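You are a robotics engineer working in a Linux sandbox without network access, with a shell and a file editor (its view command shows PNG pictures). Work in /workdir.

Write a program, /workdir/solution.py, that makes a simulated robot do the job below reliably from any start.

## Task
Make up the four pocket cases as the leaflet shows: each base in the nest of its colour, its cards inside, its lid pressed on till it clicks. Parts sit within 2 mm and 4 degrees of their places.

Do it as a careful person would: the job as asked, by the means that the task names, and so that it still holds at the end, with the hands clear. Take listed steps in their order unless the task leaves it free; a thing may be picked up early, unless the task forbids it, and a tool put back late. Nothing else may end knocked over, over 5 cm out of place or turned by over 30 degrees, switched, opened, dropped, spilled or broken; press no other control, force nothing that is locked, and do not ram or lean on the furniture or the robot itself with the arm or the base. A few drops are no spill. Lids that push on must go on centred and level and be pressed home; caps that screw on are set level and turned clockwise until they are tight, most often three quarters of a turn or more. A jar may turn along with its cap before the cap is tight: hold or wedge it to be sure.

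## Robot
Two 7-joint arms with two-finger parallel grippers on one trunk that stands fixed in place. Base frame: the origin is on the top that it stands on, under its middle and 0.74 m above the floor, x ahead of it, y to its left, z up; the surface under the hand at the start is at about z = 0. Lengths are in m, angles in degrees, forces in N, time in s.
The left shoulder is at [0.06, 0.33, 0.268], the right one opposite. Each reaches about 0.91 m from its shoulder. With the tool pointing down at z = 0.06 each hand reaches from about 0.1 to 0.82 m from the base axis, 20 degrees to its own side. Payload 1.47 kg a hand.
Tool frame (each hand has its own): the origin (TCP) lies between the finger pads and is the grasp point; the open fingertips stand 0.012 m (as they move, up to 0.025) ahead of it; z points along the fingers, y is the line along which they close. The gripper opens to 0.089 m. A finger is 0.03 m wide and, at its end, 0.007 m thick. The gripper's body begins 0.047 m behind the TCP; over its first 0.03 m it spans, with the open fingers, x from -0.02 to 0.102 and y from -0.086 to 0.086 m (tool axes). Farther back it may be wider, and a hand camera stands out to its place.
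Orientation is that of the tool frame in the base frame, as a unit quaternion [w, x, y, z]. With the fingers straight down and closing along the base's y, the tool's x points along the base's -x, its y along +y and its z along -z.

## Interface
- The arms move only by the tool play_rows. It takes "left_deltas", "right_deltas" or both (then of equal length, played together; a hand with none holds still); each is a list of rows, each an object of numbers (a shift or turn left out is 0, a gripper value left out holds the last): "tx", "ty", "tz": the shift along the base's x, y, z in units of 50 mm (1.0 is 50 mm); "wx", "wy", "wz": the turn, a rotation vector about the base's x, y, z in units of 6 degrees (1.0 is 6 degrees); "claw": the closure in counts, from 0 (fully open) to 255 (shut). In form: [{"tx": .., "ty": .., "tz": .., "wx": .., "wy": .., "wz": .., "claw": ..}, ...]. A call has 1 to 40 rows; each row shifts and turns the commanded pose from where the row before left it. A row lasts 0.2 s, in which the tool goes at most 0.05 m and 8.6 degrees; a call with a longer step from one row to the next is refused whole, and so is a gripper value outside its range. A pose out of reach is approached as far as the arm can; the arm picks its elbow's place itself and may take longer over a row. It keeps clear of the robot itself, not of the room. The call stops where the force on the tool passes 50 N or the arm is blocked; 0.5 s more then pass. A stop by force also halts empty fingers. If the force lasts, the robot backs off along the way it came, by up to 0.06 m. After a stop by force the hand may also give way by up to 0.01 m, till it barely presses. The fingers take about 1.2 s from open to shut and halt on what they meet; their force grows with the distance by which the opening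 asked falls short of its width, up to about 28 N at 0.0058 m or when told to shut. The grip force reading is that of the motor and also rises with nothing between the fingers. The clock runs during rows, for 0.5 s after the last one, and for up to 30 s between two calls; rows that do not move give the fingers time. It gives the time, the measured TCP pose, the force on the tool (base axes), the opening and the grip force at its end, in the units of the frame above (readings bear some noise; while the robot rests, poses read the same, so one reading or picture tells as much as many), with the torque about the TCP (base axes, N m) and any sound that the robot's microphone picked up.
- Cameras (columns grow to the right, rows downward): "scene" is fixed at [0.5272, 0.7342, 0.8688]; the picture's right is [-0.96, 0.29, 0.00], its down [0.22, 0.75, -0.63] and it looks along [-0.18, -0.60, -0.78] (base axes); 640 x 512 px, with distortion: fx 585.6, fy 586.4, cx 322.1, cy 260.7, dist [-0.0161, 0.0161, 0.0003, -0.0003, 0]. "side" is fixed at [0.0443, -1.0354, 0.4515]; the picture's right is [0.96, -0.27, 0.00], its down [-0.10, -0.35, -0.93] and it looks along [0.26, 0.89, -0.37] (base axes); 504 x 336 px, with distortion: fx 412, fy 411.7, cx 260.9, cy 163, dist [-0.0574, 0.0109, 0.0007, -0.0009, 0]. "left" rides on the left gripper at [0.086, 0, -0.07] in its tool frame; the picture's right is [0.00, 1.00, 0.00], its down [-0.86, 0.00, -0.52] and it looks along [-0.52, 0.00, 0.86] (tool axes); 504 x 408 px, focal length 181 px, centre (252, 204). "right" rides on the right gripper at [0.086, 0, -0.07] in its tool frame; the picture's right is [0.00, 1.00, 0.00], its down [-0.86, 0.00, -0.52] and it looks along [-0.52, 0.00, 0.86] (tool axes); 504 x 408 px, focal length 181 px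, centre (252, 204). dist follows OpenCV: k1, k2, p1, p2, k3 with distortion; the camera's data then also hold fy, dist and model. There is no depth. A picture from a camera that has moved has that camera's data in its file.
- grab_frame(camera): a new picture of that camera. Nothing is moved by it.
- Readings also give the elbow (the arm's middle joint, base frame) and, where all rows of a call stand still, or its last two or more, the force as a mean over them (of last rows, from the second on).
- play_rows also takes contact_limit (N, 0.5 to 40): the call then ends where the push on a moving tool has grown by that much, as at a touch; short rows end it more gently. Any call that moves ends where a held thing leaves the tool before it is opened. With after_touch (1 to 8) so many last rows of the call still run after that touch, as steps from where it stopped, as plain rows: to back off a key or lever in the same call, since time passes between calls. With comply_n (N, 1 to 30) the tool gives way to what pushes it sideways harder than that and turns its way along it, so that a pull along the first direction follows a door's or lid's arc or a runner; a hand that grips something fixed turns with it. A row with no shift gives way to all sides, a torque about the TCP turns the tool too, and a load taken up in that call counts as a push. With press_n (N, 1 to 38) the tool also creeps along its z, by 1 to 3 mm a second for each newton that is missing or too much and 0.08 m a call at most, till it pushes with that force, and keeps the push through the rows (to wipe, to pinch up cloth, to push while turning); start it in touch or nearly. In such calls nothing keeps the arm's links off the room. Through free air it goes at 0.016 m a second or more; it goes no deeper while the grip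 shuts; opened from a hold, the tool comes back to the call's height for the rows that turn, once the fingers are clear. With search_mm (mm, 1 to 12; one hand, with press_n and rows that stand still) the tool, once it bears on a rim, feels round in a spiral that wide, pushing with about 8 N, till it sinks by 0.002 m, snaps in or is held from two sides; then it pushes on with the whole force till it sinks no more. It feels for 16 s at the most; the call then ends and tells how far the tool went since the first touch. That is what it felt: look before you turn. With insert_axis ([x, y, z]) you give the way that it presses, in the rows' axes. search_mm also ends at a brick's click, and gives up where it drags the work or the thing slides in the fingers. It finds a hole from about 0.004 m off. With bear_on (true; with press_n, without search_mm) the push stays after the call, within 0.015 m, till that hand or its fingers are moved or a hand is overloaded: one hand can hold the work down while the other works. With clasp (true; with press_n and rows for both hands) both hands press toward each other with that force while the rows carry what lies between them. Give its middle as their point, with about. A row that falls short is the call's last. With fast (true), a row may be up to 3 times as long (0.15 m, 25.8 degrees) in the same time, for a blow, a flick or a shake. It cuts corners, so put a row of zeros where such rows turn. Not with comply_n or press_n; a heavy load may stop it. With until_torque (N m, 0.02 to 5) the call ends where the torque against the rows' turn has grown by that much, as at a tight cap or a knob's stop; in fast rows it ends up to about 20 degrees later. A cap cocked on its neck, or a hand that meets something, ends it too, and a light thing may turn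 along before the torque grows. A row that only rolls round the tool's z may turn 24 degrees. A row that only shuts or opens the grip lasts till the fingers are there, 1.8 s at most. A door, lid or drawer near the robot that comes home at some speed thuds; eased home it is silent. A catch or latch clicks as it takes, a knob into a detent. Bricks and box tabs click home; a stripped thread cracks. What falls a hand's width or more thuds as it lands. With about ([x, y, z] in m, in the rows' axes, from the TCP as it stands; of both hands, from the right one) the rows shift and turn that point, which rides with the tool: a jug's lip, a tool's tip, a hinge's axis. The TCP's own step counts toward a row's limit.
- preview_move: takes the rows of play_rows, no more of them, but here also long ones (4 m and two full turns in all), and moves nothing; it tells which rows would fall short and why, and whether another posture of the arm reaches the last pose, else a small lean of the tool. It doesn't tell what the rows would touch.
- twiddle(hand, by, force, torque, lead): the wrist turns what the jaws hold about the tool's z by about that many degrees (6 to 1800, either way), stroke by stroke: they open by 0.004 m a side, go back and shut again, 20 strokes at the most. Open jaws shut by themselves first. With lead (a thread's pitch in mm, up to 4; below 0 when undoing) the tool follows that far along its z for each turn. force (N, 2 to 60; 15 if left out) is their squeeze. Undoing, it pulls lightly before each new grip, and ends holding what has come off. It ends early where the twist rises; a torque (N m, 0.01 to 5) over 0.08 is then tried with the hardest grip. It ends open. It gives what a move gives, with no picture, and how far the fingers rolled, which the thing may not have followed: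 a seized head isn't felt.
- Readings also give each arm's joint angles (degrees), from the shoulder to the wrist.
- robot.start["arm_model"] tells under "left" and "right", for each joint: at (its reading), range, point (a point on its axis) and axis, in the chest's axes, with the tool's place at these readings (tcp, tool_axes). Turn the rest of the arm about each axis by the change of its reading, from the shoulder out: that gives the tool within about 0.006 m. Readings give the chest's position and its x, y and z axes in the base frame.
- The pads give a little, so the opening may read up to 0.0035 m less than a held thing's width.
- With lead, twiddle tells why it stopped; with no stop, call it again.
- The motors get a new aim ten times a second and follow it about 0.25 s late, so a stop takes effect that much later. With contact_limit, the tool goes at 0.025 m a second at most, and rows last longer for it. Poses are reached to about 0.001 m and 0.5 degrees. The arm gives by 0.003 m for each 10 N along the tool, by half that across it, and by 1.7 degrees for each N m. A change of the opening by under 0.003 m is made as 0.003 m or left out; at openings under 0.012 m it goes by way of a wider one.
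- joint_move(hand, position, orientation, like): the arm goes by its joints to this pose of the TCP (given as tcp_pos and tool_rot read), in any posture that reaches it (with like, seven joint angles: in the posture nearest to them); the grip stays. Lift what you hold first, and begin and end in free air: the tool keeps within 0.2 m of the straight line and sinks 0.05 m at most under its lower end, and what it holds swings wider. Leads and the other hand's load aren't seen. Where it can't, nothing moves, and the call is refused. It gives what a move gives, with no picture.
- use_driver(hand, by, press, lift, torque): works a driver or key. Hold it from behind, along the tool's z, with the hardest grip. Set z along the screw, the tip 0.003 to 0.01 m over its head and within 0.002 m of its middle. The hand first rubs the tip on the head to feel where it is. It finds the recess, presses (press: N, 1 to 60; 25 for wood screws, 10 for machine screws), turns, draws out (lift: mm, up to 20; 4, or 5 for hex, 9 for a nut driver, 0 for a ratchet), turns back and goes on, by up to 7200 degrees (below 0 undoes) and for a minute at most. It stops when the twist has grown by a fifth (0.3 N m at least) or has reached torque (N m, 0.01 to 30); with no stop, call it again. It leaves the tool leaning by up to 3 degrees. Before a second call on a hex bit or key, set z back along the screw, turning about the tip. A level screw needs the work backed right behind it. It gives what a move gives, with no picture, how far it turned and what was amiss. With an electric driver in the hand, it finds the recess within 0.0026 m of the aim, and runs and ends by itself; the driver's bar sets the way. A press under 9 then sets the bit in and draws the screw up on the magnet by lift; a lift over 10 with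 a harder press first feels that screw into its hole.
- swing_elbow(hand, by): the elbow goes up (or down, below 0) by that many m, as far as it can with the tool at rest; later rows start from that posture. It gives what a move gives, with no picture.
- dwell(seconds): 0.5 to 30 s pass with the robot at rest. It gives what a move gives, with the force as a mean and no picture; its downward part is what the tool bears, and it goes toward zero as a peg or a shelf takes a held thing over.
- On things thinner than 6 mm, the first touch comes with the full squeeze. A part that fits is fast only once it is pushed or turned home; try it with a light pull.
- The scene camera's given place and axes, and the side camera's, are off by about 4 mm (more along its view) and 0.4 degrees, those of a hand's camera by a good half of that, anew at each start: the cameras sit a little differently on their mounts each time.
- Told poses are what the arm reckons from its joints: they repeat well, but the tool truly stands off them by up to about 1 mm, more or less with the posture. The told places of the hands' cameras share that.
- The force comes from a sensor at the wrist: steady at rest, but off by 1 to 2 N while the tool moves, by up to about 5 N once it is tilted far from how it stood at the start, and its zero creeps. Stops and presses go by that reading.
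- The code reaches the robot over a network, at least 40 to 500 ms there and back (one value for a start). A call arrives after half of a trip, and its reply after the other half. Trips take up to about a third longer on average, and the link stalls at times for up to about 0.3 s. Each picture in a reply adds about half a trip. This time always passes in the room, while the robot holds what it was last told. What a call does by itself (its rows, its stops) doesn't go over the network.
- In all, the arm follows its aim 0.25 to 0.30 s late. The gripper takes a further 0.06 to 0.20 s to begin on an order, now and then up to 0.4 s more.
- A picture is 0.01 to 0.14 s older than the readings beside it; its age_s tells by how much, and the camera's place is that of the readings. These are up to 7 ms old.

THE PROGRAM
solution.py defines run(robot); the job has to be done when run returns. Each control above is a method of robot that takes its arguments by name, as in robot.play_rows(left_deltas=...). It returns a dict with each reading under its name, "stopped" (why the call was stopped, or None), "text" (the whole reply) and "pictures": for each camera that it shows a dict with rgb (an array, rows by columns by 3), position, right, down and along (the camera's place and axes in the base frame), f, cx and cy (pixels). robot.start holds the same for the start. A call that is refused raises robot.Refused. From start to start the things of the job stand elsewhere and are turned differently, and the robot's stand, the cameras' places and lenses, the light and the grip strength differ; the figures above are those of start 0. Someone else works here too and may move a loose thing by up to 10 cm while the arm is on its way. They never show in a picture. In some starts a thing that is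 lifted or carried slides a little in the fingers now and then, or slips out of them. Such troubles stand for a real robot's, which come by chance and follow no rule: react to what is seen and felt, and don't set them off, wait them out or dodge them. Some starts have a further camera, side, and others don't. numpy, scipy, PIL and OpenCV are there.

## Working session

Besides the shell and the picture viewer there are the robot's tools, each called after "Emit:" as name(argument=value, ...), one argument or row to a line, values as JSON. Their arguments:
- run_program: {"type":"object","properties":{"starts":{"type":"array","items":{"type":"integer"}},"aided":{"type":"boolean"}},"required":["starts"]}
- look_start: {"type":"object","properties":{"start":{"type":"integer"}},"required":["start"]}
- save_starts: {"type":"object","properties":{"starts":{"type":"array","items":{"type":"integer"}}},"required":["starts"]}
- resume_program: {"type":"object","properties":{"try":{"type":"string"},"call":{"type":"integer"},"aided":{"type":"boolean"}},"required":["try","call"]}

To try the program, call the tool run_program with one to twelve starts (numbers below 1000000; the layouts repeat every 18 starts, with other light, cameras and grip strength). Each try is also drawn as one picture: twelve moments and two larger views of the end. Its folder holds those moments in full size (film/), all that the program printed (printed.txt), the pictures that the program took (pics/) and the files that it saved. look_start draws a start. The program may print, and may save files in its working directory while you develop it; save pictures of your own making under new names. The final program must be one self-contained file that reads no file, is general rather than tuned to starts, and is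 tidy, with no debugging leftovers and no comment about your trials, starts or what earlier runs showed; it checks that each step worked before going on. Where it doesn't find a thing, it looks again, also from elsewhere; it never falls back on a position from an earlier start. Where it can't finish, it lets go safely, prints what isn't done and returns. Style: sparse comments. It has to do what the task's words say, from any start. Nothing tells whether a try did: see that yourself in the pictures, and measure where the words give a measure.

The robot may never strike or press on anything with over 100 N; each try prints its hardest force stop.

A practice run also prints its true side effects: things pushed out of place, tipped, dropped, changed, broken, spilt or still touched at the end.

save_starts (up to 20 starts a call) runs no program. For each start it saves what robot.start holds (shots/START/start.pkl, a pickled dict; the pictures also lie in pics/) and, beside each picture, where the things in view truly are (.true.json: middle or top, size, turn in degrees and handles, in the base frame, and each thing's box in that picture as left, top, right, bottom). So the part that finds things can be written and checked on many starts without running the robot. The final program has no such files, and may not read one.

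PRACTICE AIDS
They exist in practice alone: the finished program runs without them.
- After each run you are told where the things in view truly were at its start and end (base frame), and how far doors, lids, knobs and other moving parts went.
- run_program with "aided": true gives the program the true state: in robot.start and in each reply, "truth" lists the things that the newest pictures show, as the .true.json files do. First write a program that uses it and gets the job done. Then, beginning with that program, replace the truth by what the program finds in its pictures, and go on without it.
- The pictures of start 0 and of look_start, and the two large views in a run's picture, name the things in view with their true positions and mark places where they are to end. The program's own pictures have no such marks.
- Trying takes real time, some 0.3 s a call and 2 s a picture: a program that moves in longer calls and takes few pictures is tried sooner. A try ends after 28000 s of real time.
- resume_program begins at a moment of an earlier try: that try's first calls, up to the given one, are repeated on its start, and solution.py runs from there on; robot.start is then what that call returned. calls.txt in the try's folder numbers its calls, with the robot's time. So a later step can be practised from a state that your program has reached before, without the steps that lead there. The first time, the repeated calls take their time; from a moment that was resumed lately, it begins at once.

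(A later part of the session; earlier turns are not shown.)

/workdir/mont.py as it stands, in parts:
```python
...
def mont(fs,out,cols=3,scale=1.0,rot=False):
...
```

```bash
cd /workdir; ls; cat util.py mont.py lib0.py fit0.py; ls shots/0 shots/0/pics runs
```

```text
a.png
b.png
fit0.py
fitjig.py
fitparts.py
lib0.py
m0.png
m1.png
m2.png
mont.py
pics
runs
shots
solution.py
start0
t1.py
util.py
import json,cv2,numpy as np,pickle,glob
from scipy.spatial.transform import Rotation as Rot
def loadpic(f):
    f=f.replace('.png','')
    d=json.load(open(f+'.json')); d['rgb']=cv2.imread(f+'.png')[:,:,::-1].copy()
    for k in ('position','right','down','along'): d[k]=np.array(d[k])
    return d
def start(s): return pickle.load(open(f'/workdir/shots/{s}/start.pkl','rb'))
def truth(s):
    th={}
    for f in glob.glob(f'/workdir/shots/{s}/pics/*.true.json'):
        for t in json.load(open(f))['things']: th[t['name']]=t
    return th
def q2R(q): return Rot.from_quat([q[1],q[2],q[3],q[0]]).as_matrix()
import sys,cv2,numpy as np
def mont(fs,out,cols=3,scale=1.0,rot=False):
    ims=[cv2.imread(f) if isinstance(f,str) else f for f in fs]
    if rot: ims=[i[::-1,::-1] for i in ims]
    ims=[cv2.resize(i,None,fx=scale,fy=scale,interpolation=cv2.INTER_CUBIC) for i in ims]
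    for i,f in zip(ims,fs):
        if isinstance(f,str): cv2.putText(i,f.split('/')[-1][:-4],(5,15),0,0.5,(0,255,255),1)
    H=max(i.shape[0] for i in ims);W=max(i.shape[1] for i in ims)
    ims=[np.pad(i,((0,H-i.shape[0]),(0,W-i.shape[1]),(0,0))) for i in ims]
    while len(ims)%cols: ims.append(np.zeros_like(ims[0]))
    cv2.imwrite(out,np.vstack([np.hstack(ims[k:k+cols]) for k in range(0,len(ims),cols)]))
if __name__=='__main__':
    mont(sys.argv[5:],sys.argv[1],int(sys.argv[2]),float(sys.argv[3]),int(sys.argv[4]))
import numpy as np, time, pickle
from scipy.spatial.transform import Rotation as Rot
def q2R(q): return Rot.from_quat([q[1],q[2],q[3],q[0]]).as_matrix()
def R2q(R):
    q=Rot.from_matrix(R).as_quat(); return [q[3],q[0],q[1],q[2]]
R0=np.array([[-1,0,0],[0,1,0],[0,0,-1.]])
def down(yaw=0,pitch=0):
    return Rot.from_euler('z',yaw,degrees=True).as_matrix()@Rot.from_euler('y',-pitch,degrees=True).as_matrix()@R0
class B:
    def __init__(s,robot): s.r=robot; s.last=robot.start; s.log=[]
    def pose(s,h): return np.array(s.last[h+'_tcp_pos']),q2R(s.last[h+'_tool_rot'])
    def move(s,h,p,R=None,claw=None,step=0.04,astep=8,hold=1,**kw):
        p0,Ra=s.pose(h)
        if R is None: R=Ra
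        d=np.array(p)-p0; w=Rot.from_matrix(R@Ra.T).as_rotvec(degrees=True)
        n=int(max(1,np.ceil(np.linalg.norm(d)/step),np.ceil(np.linalg.norm(w)/astep)))
        row=dict(tx=d[0]/n/.05,ty=d[1]/n/.05,tz=d[2]/n/.05,wx=w[0]/n/6,wy=w[1]/n/6,wz=w[2]/n/6)
        if claw is not None: row['claw']=claw
        rows=[row]*n+[{}]*hold
        t=time.time()
        s.last=s.r.play_rows(**{h+'_deltas':rows},**kw)
        p1,R1=s.pose(h)
        print('move',h,np.round(p,4),'err mm',np.round((p1-p)*1000,1),'ang',np.round(Rot.from_matrix(R1@R.T).as_rotvec(degrees=True),2),s.last['stopped'],list(s.last['pictures']),'t',s.last['time_s'],'F',s.last[h+'_ft_force'],'op',s.last[h+'_opening'],s.last[h+'_grasp_force'],'J',s.last[h+'_joint angles'],'rt %.1f'%(time.time()-t))
        return s.last
    def grab(s,c):
        g=s.r.grab_frame(camera=c); s.g=g; s.log.append(({k:v for k,v in s.last.items() if k!='pictures'},c,g['pictures'][c])); pickle.dump(s.log,open('log.pkl','wb')); return g["pictures"][c]
from util import *
from scipy.optimize import least_squares
from scipy.ndimage import map_coordinates, gaussian_filter1d
def seg(a,b,step=0.003,trim=0.002):
    a=np.array(a,float);b=np.array(b,float);L=np.linalg.norm(b-a);t=(b-a)/L
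    return a,b
def segpts(a,b,n,trim=0.06):
    a=np.array(a,float);b=np.array(b,float);s=np.linspace(trim,1-trim,n)[:,None]
    return a+(b-a)*s,np.tile((b-a)/np.linalg.norm(b-a),(n,1))
def rect(cx,cy,lx,ly,z,nx,ny):
    c=[(cx-lx/2,cy-ly/2,z),(cx+lx/2,cy-ly/2,z),(cx+lx/2,cy+ly/2,z),(cx-lx/2,cy+ly/2,z)]
    return [segpts(c[i],c[(i+1)%4],nx if i%2==0 else ny,0.06 if (nx if i%2==0 else ny)>4 else .25) for i in range(4)]
def camRt(p,m=np.zeros(6)):
    Rc=np.array([p['right'],p['down'],p['along']]).T
    u,_,v=np.linalg.svd(Rc);Rc=u@v
    return Rc@Rot.from_rotvec(m[3:]).as_matrix(),p['position']+Rc@m[:3]
def proj(p,R,C,X,fs=1):
    Q=(X-C)@R; return Q[:,:2]/Q[:,2:]*p['f']*fs+[p['cx']-.5,p['cy']-.5]
def grip_mask():
    m=np.zeros((408,504),np.uint8)
    for poly in ([(0,408),(0,375),(90,318),(110,290),(135,275),(165,232),(183,232),(192,268),(170,340),(252,335),(252,408)],):
        P=np.array(poly); cv2.fillPoly(m,[P],1); P2=P.copy();P2[:,0]=508-P[:,0]; cv2.fillPoly(m,[P2],1)
    return cv2.dilate(m,np.ones((9,9),np.uint8))
GM=grip_mask()
def measure(img,uv,n,R=4,mask=GM):
    s=np.arange(-R-2,R+2.01,0.25); t=np.c_[-n[:,1],n[:,0]]
    prof=0
    for k in (-1,0,1):
        P=uv[:,None]+n[:,None]*s[None,:,None]+k*t[:,None]
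        prof=prof+cv2.remap(img,P[...,0].astype('f4'),P[...,1].astype('f4'),cv2.INTER_LINEAR)/3
    g=np.linalg.norm(gaussian_filter1d(prof,2.4,axis=1,order=1),axis=2)*4
    w=g*np.exp(-s**2/(2*(R*1.0)**2)); w[:,:8]=0;w[:,-8:]=0
    pk=(g>=np.roll(g,1,1))&(g>=np.roll(g,-1,1))
    i=np.clip(np.argmax(w*pk,1),2,len(s)-3); r=np.arange(len(i))
    a,b,c=g[r,i-2],g[r,i],g[r,i+2]
    d=s[i]+0.5*np.clip(0.5*(a-c)/np.minimum(a-2*b+c,-1e-6),-1,1)
    ui=np.round(uv).astype(int)
    ok=(ui[:,0]>5)&(ui[:,0]<498)&(ui[:,1]>5)&(ui[:,1]<402)
    ok[ok]&=mask[ui[ok,1],ui[ok,0]]==0
    return d,b,ok&(b>4)&(abs(d)<R)
def Rz(a): return Rot.from_euler('z',a).as_matrix()
def draw(p,uv,k=3,col=(0,255,255),im=None):
    if im is None: im=cv2.resize(p['rgb'][:,:,::-1],None,fx=k,fy=k,interpolation=cv2.INTER_CUBIC)
    for u in uv:
        if abs(u).max()<2000: cv2.circle(im,tuple(np.round((u+.5)*k*16-8).astype(int)),12,col,-1,cv2.LINE_AA,4)
    return im
runs:
002_start0
003_start0
004_start0
005_start12
006_start12
007_start6
008_start6

shots/0:
pics
start.pkl

shots/0/pics:
000_left.json
000_left.png
000_left.true.json
000_right.json
000_right.png
000_right.true.json
000_scene.json
000_scene.png
000_scene.true.json
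000_side.json
000_side.png
000_side.true.json
```

```bash
cd /workdir; cat fitjig.py fitparts.py; cat shots/0/pics/000_scene.true.json | head -c 3000
```

```text
from fit0 import *
L=pickle.load(open('runs/004_start0/log.pkl','rb'))[:12]
names='Lx Ly zt a b nl nw zf r sa sb sl sw'.split()
D0=np.array([.248,.216,.010,.062,.052,.101,.061,.006,.020,.062,.095,.08,.012])
def model(D):
    Lx,Ly,zt,a,b,nl,nw,zf,r,sa,sb,sl,sw=D
    E=rect(0,0,Lx,Ly,zt,40,40); tag=[0]*4
    for sx in(-1,1):
        for sy in(-1,1):
            E+=rect(sx*a,sy*b,nl,nw,zt,20,12); tag+=[1]*4
            E+=rect(sx*sa,sy*sb,sl,sw,zt,20,3); tag+=[2]*4
            th=np.linspace(0,2*np.pi,30,endpoint=False)
            E.append((np.c_[sx*a+r*np.cos(th),sy*b+r*np.sin(th),zf+0*th],np.c_[-np.sin(th),np.cos(th),0*th])); tag+=[3]
    return np.vstack([e[0] for e in E]),np.vstack([e[1] for e in E]),np.concatenate([[t]*len(e[0]) for e,t in zip(E,tag)])
x=np.r_[D0,0.3597,-0.0508,0,np.zeros(6),np.zeros(6*len(L))]
def uvs(x,k,X):
    W=X@Rz(x[15]).T+[x[13],x[14],0]
    R,C=camRt(L[k][2],x[16:22]); e=x[22+6*k:28+6*k]
    Rr=Rot.from_rotvec(e[3:]).as_matrix(); t=np.array(L[k][0]['left_tcp_pos'])
    return proj(L[k][2],Rr@R,Rr@(C-t)+t+e[:3],W)
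for Rr in (7,4,2.5,1.5,1.5):
    X,T,tag=model(x[:13]); obs=[]
    for k,(d,h,p) in enumerate(L):
        uv=uvs(x,k,X); t=uvs(x,k,X+T*1e-4)-uv; t/=np.linalg.norm(t,axis=1)[:,None]; n=np.c_[t[:,1],-t[:,0]]
        dd,g,ok=measure(p['rgb'].astype('f4'),uv,n,Rr)
        obs.append((ok,(uv+n*dd[:,None])[ok],n[ok]))
    def res(x):
        X,T,_=model(x[:13])
        r=[((uvs(x,k,X[ok])-q)*n).sum(1)/0.2 for k,(ok,q,n) in enumerate(obs)]
        e=x[22:].reshape(-1,6)
        r=[np.concatenate(r)]; r=[0.3*r[0]/(1+r[0]**2)**.25]
        return np.concatenate(r+[(e/np.r_[[3e-4]*3,[2e-3]*3]).ravel(),x[16:22]/np.r_[[3e-3]*3,[4e-3]*3]])
    s=least_squares(res,x,x_scale=1e-3,max_nfev=15); x=s.x
    print(Rr,np.median(abs(s.fun))*.2)
print(dict(zip(names,np.round(x[:13]*1000,2))),x[13:16],np.round(x[16:19]*1000,2),np.degrees(x[19:22]))
e=x[22:].reshape(-1,6); print(np.round(np.c_[e[:,:3]*1000,np.degrees(e[:,3:])],2))
X,T,tag=model(x[:13]); 
for t in range(4):
    r=np.concatenate([((uvs(x,k,X[ok])-q)*n).sum(1)[tag[ok]==t] for k,(ok,q,n) in enumerate(obs)]); print(t,len(r),np.percentile(r,[10,25,50,75,90]).round(2))
cv2.imwrite('a.png',draw(L[5][2],uvs(x,5,X))[:800])
from fit0 import *
src=open('fitjig.py').read()
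exec(src[src.index('names='):src.index('x=np.r_')])
L=pickle.load(open('runs/005_start12/log.pkl','rb'))
D=np.array([248.1,215.95,13,61.95,51.95,100.64,60.7,8.9,19.8,62.05,95.1,80.04,11.94])/1000
XJ,TJ,tag=model(D)
def cam(k,m):
    d,h,p=L[k]; R,C=camRt(p)
    a=np.radians(31.2); Mt=np.array([[0,1,0],[-np.cos(a),0,-np.sin(a)],[-np.sin(a),0,np.cos(a)]]).T
    C=np.array(d[h+'_tcp_pos'])+R@Mt.T@np.array([.0858,0,-.07])
    return R@Rot.from_rotvec(m[3:]).as_matrix(),C+R@m[:3]
def fit(ks,uvs,x,prior,ranges,vis=None):
    for Rr in ranges:
        obs=[]
        for k in ks:
            uv=uvs(x,k,0); t=uvs(x,k,1e-4)-uv; t/=np.linalg.norm(t,axis=1)[:,None]; n=np.c_[t[:,1],-t[:,0]]
            dd,g,ok=measure(L[k][2]['rgb'].astype('f4'),uv,n,Rr)
            if vis: ok&=vis(x,k)
            obs.append((k,ok,(uv+n*dd[:,None])[ok],n[ok]))
        def res(x):
            r=np.concatenate([((uvs(x,k,0)[ok]-q)*n).sum(1)/0.3 for k,ok,q,n in obs]); return np.r_[.3*r/(1+r*r)**.25,prior(x)]
        s=least_squares(res,x,x_scale=1e-3,max_nfev=12); x=s.x
    print('med',np.median(abs(s.fun)))
    return x,obs
from scipy import ndimage as ni
M={}
for h,ks in (('right',[0,1,2,3]),('left',[23,24,25,26])):
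    p=L[ks[0] if h=='right' else 25][2]; im=p['rgb'].astype(int); 
    k0=ks[0] if h=='right' else 25
    R,C=cam(k0,np.zeros(6)); v,u=np.mgrid[:408,:504]; ray=np.stack([(u-251.5)/180.9,(v-203.5)/180.9,1+0*u],-1)@R.T; W=C+ray*((.009-C[2])/ray[...,2])[...,None]
    cs=[]
    for ch in (0,2):
        mk=(im[...,ch]>1.6*np.delete(im,ch,2).max(2))&(np.hypot(W[...,0]-.41,W[...,1]-.17)<.13); mk=ni.binary_opening(mk,np.ones((12,12))); cs.append(W[mk].mean(0))
    a=np.arctan2(*(cs[0]-cs[1])[1::-1])-np.pi/2; c=(cs[0]+cs[1])/2-Rz(a)@[.062,0,0]; print(c,np.degrees(a))
    uvs=lambda x,k,e: proj(L[k][2],*cam(k,x[3:9]),(XJ+e*TJ)@Rz(x[2]).T+[x[0],x[1],0])
    x,_=fit(ks,uvs,np.r_[c[:2],a,np.zeros(6)],lambda x:x[3:9]/np.r_[[3e-3]*3,[5e-3]*3],(8,6,4,2,1.5))
    print(h,x[:2],np.degrees(x[2]),x[3:6]*1000,np.degrees(x[6:9])); M[h]=x[3:9]
def rings(rs):
    E=[];I=[]
    for i,(l,w,z) in enumerate(rs):
        for j,e in enumerate(rect(0,0,l,w,z,24,14)): E.append(e); I+=[(i,j)]*len(e[0])
    return np.vstack([e[0] for e in E]),np.vstack([e[1] for e in E]),np.array(I)
def part(name,ks,pose,mk,d0,always,facing,sig=2e-3):
    h=L[ks[0]][1]
    def W(x,e):
        X,T,I=rings(mk(x[3:])); return (X+e*T)@Rz(x[2]).T+[x[0],x[1],0]
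    uvs=lambda x,k,e: proj(L[k][2],*cam(k,M[h]),W(x,e))
    def vis(x,k):
        X,T,I=rings(mk(x[3:])); uv=uvs(x,k,0).astype('f4'); 
        rs=mk(x[3:]); V=np.array([[a*l/2,b*w/2,z] for l,w,z in rs for a in(-1,1) for b in(-1,1)])@Rz(x[2]).T+[x[0],x[1],0]
        hull=cv2.convexHull(proj(L[k][2],*cam(k,M[h]),V).astype('f4'))
        on=np.array([cv2.pointPolygonTest(hull,tuple(map(float,u)),True)<0.02 for u in uv])
        inner=np.array([cv2.pointPolygonTest(hull,tuple(map(float,u)),True)>3 for u in uv])
        C=(cam(k,M[h])[1]-[x[0],x[1],0])@Rz(x[2]); n=np.c_[T[:,1],-T[:,0],0*T[:,0]]; fa=((C-X)*n).sum(1)>0
        return on|(np.isin(I[:,0],always))|(np.isin(I[:,0],facing)&fa&inner)
    x0=np.r_[pose[0],pose[1],np.radians(pose[2]+90),np.array(d0)/1000]
    x,obs=fit(ks,uvs,x0,lambda x:(x[3:]-x0[3:])/sig,(3,2,1.5,1.5),vis)
    print(name,x[:2],np.degrees(x[2])-90,np.round(x[3:]*1000,2))
    out=[]
    for k,ok,q,n in obs:
        uv=uvs(x,k,0); im=draw(L[k][2],uv[vis(x,k)],4); c=np.clip(uv.mean(0),90,[400,300]).astype(int)*4; out.append(im[c[1]-300:c[1]+300,c[0]-320:c[0]+320])
    return out
import mont
o1=part('base',[5,6,7,8,9,10],(.556,-.323,-89),lambda d:[(d[0],d[1],0),(d[0],d[1],d[2]),(d[3],d[4],d[5]),(d[3]-1.2e-3,d[4]-1.2e-3,d[5]+d[8]),(d[6],d[7],d[5]+d[8])],[99,59,4,95,55,16,92,52,1],[4],[])
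o2=part('lid',[13,14,15,16],(.423,.524,-64),lambda d:[(d[0],d[1],0),(d[0],d[1],d[2]),(d[3],d[4],d[5])],[99,59,23,95,55,25],[],[1])
o3=part('lid',[17,18,19],(.362,.629,101),lambda d:[(d[0],d[1],0),(d[0],d[1],d[2]),(d[3],d[4],d[5])],[99,59,23,95,55,25],[],[1])
o4=part('pack',[22,15,13],(.428,.365,174),lambda d:[(d[0],d[1],0),(d[0],d[1],d[2])],[90,50,22],[],[1])
mont.mont([o1[0],o1[1],o1[3],o2[0],o3[1],o4[0]],'a.png',3)
{"time_s": 0.0, "things": [{"name": "red pocket case base", "centre": [0.146, -0.161, 0.009], "size": [0.059, 0.099, 0.017], "yaw": -124.0, "tilt": 0, "foot_top_z": [0.0, 0.017], "box": [348, 145, 399, 176]}, {"name": "white card pack", "centre": [0.271, 0.457, 0.011], "size": [0.05, 0.09, 0.022], "yaw": 65.0, "tilt": 0, "foot_top_z": [0.0, 0.022], "box": [404, 416, 466, 462]}, {"name": "blue pocket case base", "centre": [0.086, 0.192, 0.009], "size": [0.059, 0.099, 0.017], "yaw": 13.0, "tilt": 0, "foot_top_z": [0.0, 0.017], "box": [440, 252, 498, 305]}, {"name": "yellow card pack", "centre": [0.464, -0.26, 0.011], "size": [0.05, 0.09, 0.022], "yaw": -66.0, "tilt": 0, "foot_top_z": [0.0, 0.022], "box": [197, 143, 233, 177]}, {"name": "green pocket case base", "centre": [0.159, 0.057, 0.009], "size": [0.059, 0.099, 0.017], "yaw": 57.0, "tilt": 0, "foot_top_z": [0.0, 0.017], "box": [378, 216, 432, 252]}, {"name": "pink card pack", "centre": [0.231, -0.361, 0.011], "size": [0.05, 0.09, 0.022], "yaw": 118.0, "tilt": 0, "foot_top_z": [0.0, 0.022], "box": [289, 95, 332, 128]}, {"name": "black pocket case base", "centre": [0.318, -0.255, 0.009], "size": [0.059, 0.099, 0.017], "yaw": -104.0, "tilt": 0, "foot_top_z": [0.0, 0.017], "box": [264, 136, 309, 160]}, {"name": "teal card pack", "centre": [0.346, 0.183, 0.011], "size": [0.05, 0.09, 0.022], "yaw": -12.0, "tilt":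 0, "foot_top_z": [0.0, 0.022], "box": [317, 281, 351, 333]}, {"name": "red pocket case lid", "centre": [0.282, -0.489, 0.013], "size": [0.059, 0.099, 0.025], "yaw": -172.0, "tilt": 0, "foot_top_z": [0.0, 0.025], "box": [258, 67, 293, 102]}, {"name": "blue pocket case lid", "centre": [0.487, 0.178, 0.013], "size": [0.059, 0.099, 0.025], "yaw": -105.0, "tilt": 0, "foot_top_z": [0.0, 0.025], "box": [224, 305, 284, 343]}, {"name": "green pocket case lid", "centre": [0.347, 0.341, 0.013], "size": [0.059, 0.099, 0.025], "yaw": -69.0, "tilt": 0, "foot_top_z": [0.0, 0.025], "box": [328, 352, 397, 419]}, {"name": "black pocket case lid", "centre": [0.513, -0.466, 0.013], "size": [0.059, 0.099, 0.025], "yaw": 13.0, "tilt": 0, "foot_top_z": [0.0, 0.025], "box": [165, 90, 205, 126]}, {"name": "leaflet", "centre": [0.658, -0.081, 0.133], "size": [0.42, 0.193, 0.265], "yaw": -90.0, "tilt": 0, "foot_top_z": [0.0, 0.265], "box": [61, 68, 209, 342]}]}
```

View /workdir/start0/pics/000_scene.png

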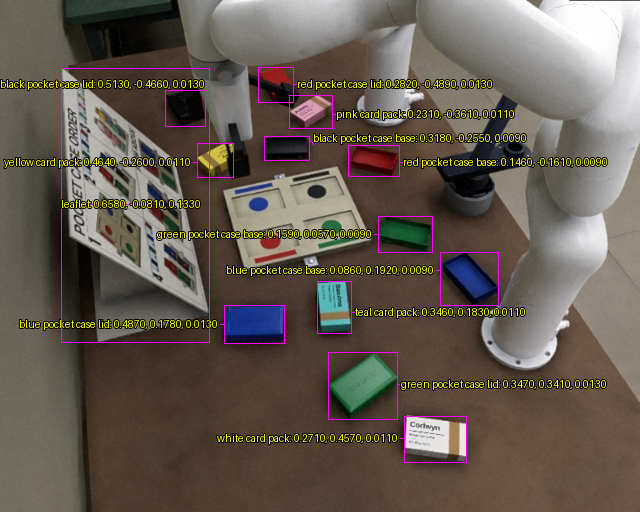

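```bash
cd /workdir; python3 -c "
from mont import mont
mont([f'shots/{s}/pics/000_scene.png' for s in range(9)],'a.png',3,0.85)
mont([f'shots/{s}/pics/000_scene.png' for s in range(9,18)],'b.png',3,0.85)
mont([f'shots/{s}/pics/000_{h}.png' for s in range(6) for h in ('left','right')],'m0.png',4,0.9,True)
"
```

```text
(no output)
```

View /workdir/a.png

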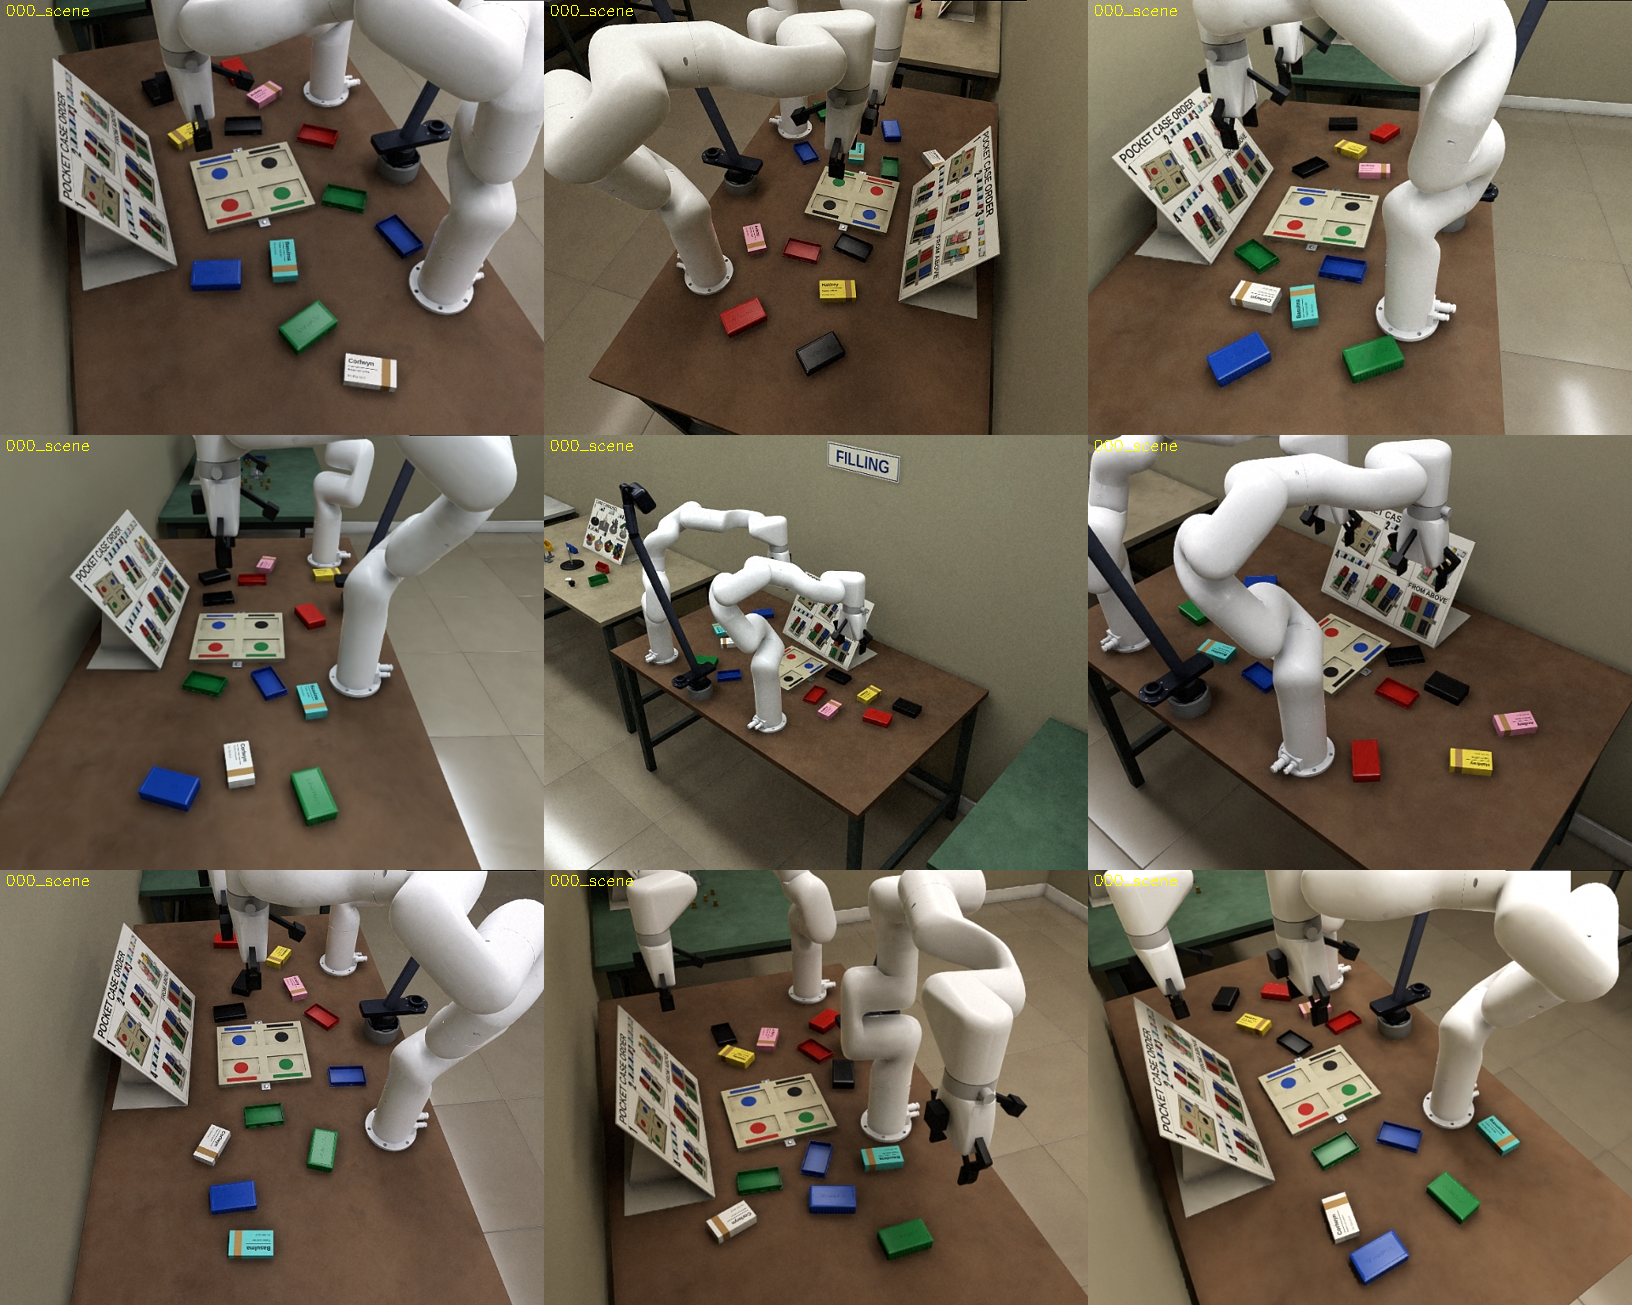

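View /workdir/b.png

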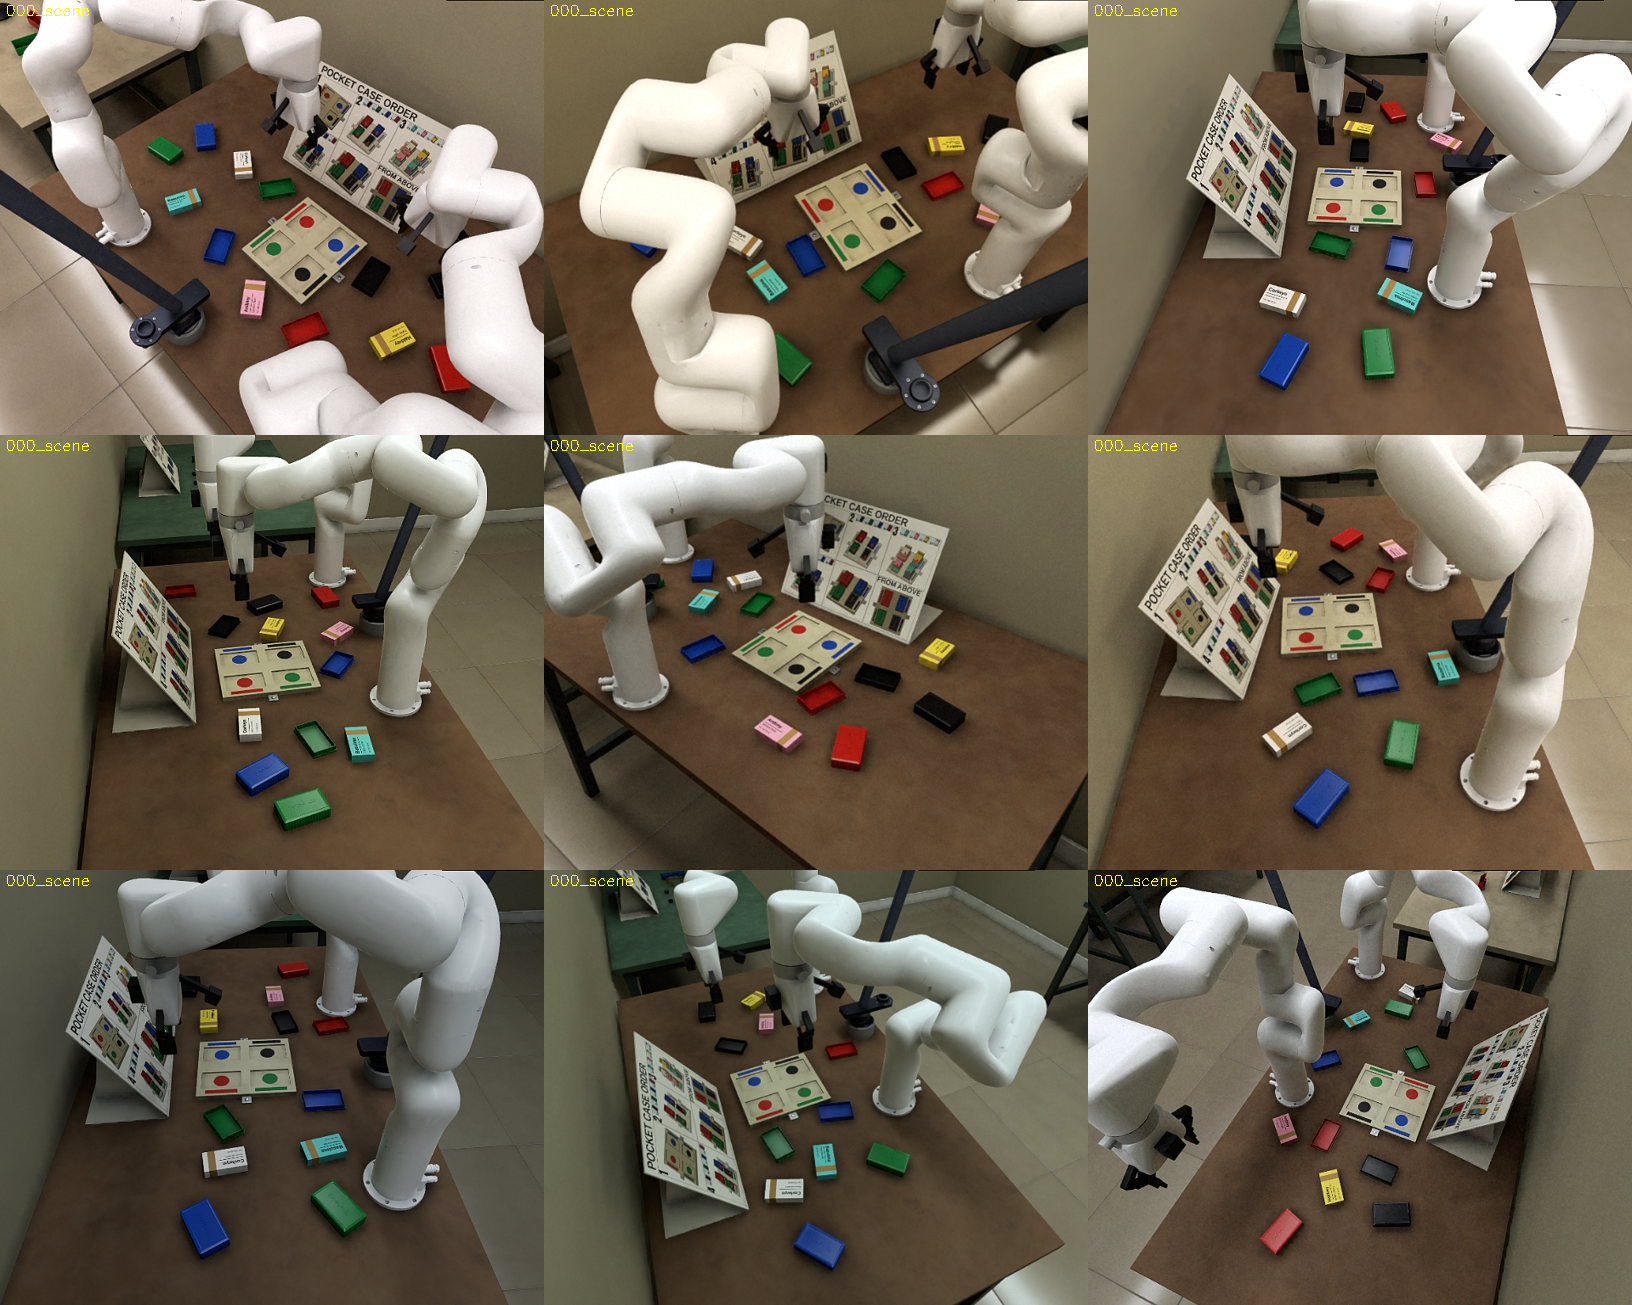

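View /workdir/m0.png

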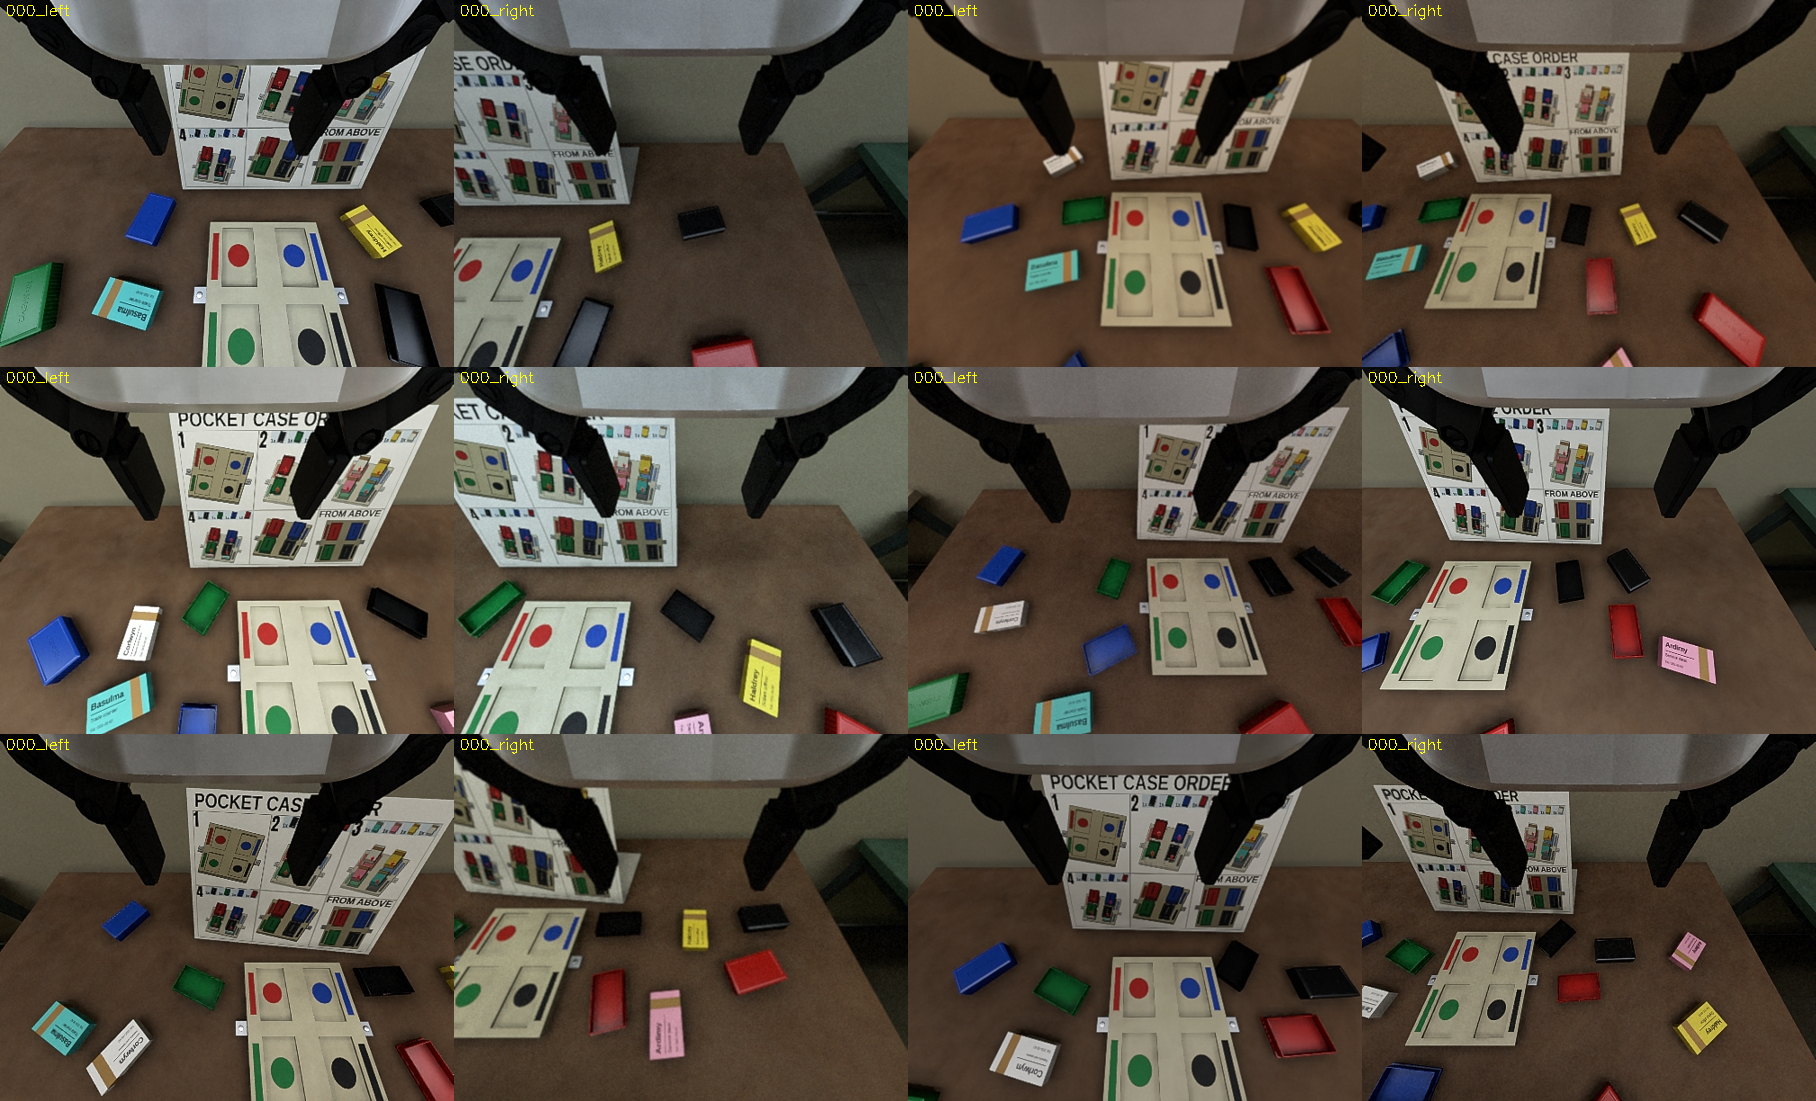

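```bash
cd /workdir; python3 -c "
import pickle,numpy as np
from mont import mont
L=pickle.load(open('runs/006_start12/log.pkl','rb'))
for i,(d,h,p) in enumerate(L): print(i,h,d[h+'_tcp_pos'],d[h+'_opening'],p.get('age_s'))
mont([L[i][2]['rgb'][:,:,::-1].copy() for i in (0,1,2,3,4,5,8,10,11,12,13,15,16,18,19,20,22,25)],'a.png',6,0.66,True)
mont([L[i][2]['rgb'][:,:,::-1].copy() for i in (1,4,9,12,17,20)],'b.png',3,1.3,True)
print(L[0][2].keys())
"
```

```text
0 left [0.2897, 0.4348, 0.0705] 0.0752 0.031
1 left [0.2899, 0.4349, 0.0281] 0.0752 0.037
2 left [0.2899, 0.4358, 0.028] 0.0548 0.054
3 left [0.2897, 0.4348, 0.0782] 0.0548 0.045
4 left [0.2943, 0.2019, 0.0831] 0.0548 0.055
5 left [0.2935, 0.2019, 0.0457] 0.0548 0.041
6 left [0.2937, 0.2019, 0.0374] 0.0548 0.037
7 left [0.2942, 0.202, 0.0899] 0.0716 0.023
8 left [0.4274, 0.3639, 0.0709] 0.0748 0.037
9 left [0.4273, 0.3642, 0.0381] 0.0748 0.036
10 left [0.4274, 0.3636, 0.0383] 0.05 0.053
11 left [0.4272, 0.3649, 0.0874] 0.05 0.024
12 left [0.2931, 0.2021, 0.093] 0.05 0.024
13 left [0.2947, 0.2015, 0.069] 0.05 0.044
14 left [0.2942, 0.2015, 0.0528] 0.05 0.03
15 left [0.2934, 0.2031, 0.0902] 0.0724 0.056
16 left [0.3612, 0.6275, 0.0705] 0.0752 0.03
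17 left [0.3618, 0.6277, 0.0291] 0.0752 0.052
18 left [0.3618, 0.6278, 0.0292] 0.0592 0.052
19 left [0.3612, 0.628, 0.0796] 0.0592 0.04
20 left [0.2942, 0.2027, 0.084] 0.0592 0.037
21 left [0.2943, 0.2011, 0.065] 0.0592 0.037
22 left [0.2947, 0.2013, 0.0451] 0.0592 0.026
23 left [0.2948, 0.2012, 0.0451] 0.0592 0.032
24 left [0.2946, 0.2016, 0.0443] 0.0592 0.042
25 left [0.2968, 0.201, 0.0384] 0.0592 0.024
26 left [0.2915, 0.2032, 0.0806] 0.0724 0.055
dict_keys(['position', 'right', 'down', 'along', 'f', 'cx', 'cy', 'age_s', 'rgb'])
```

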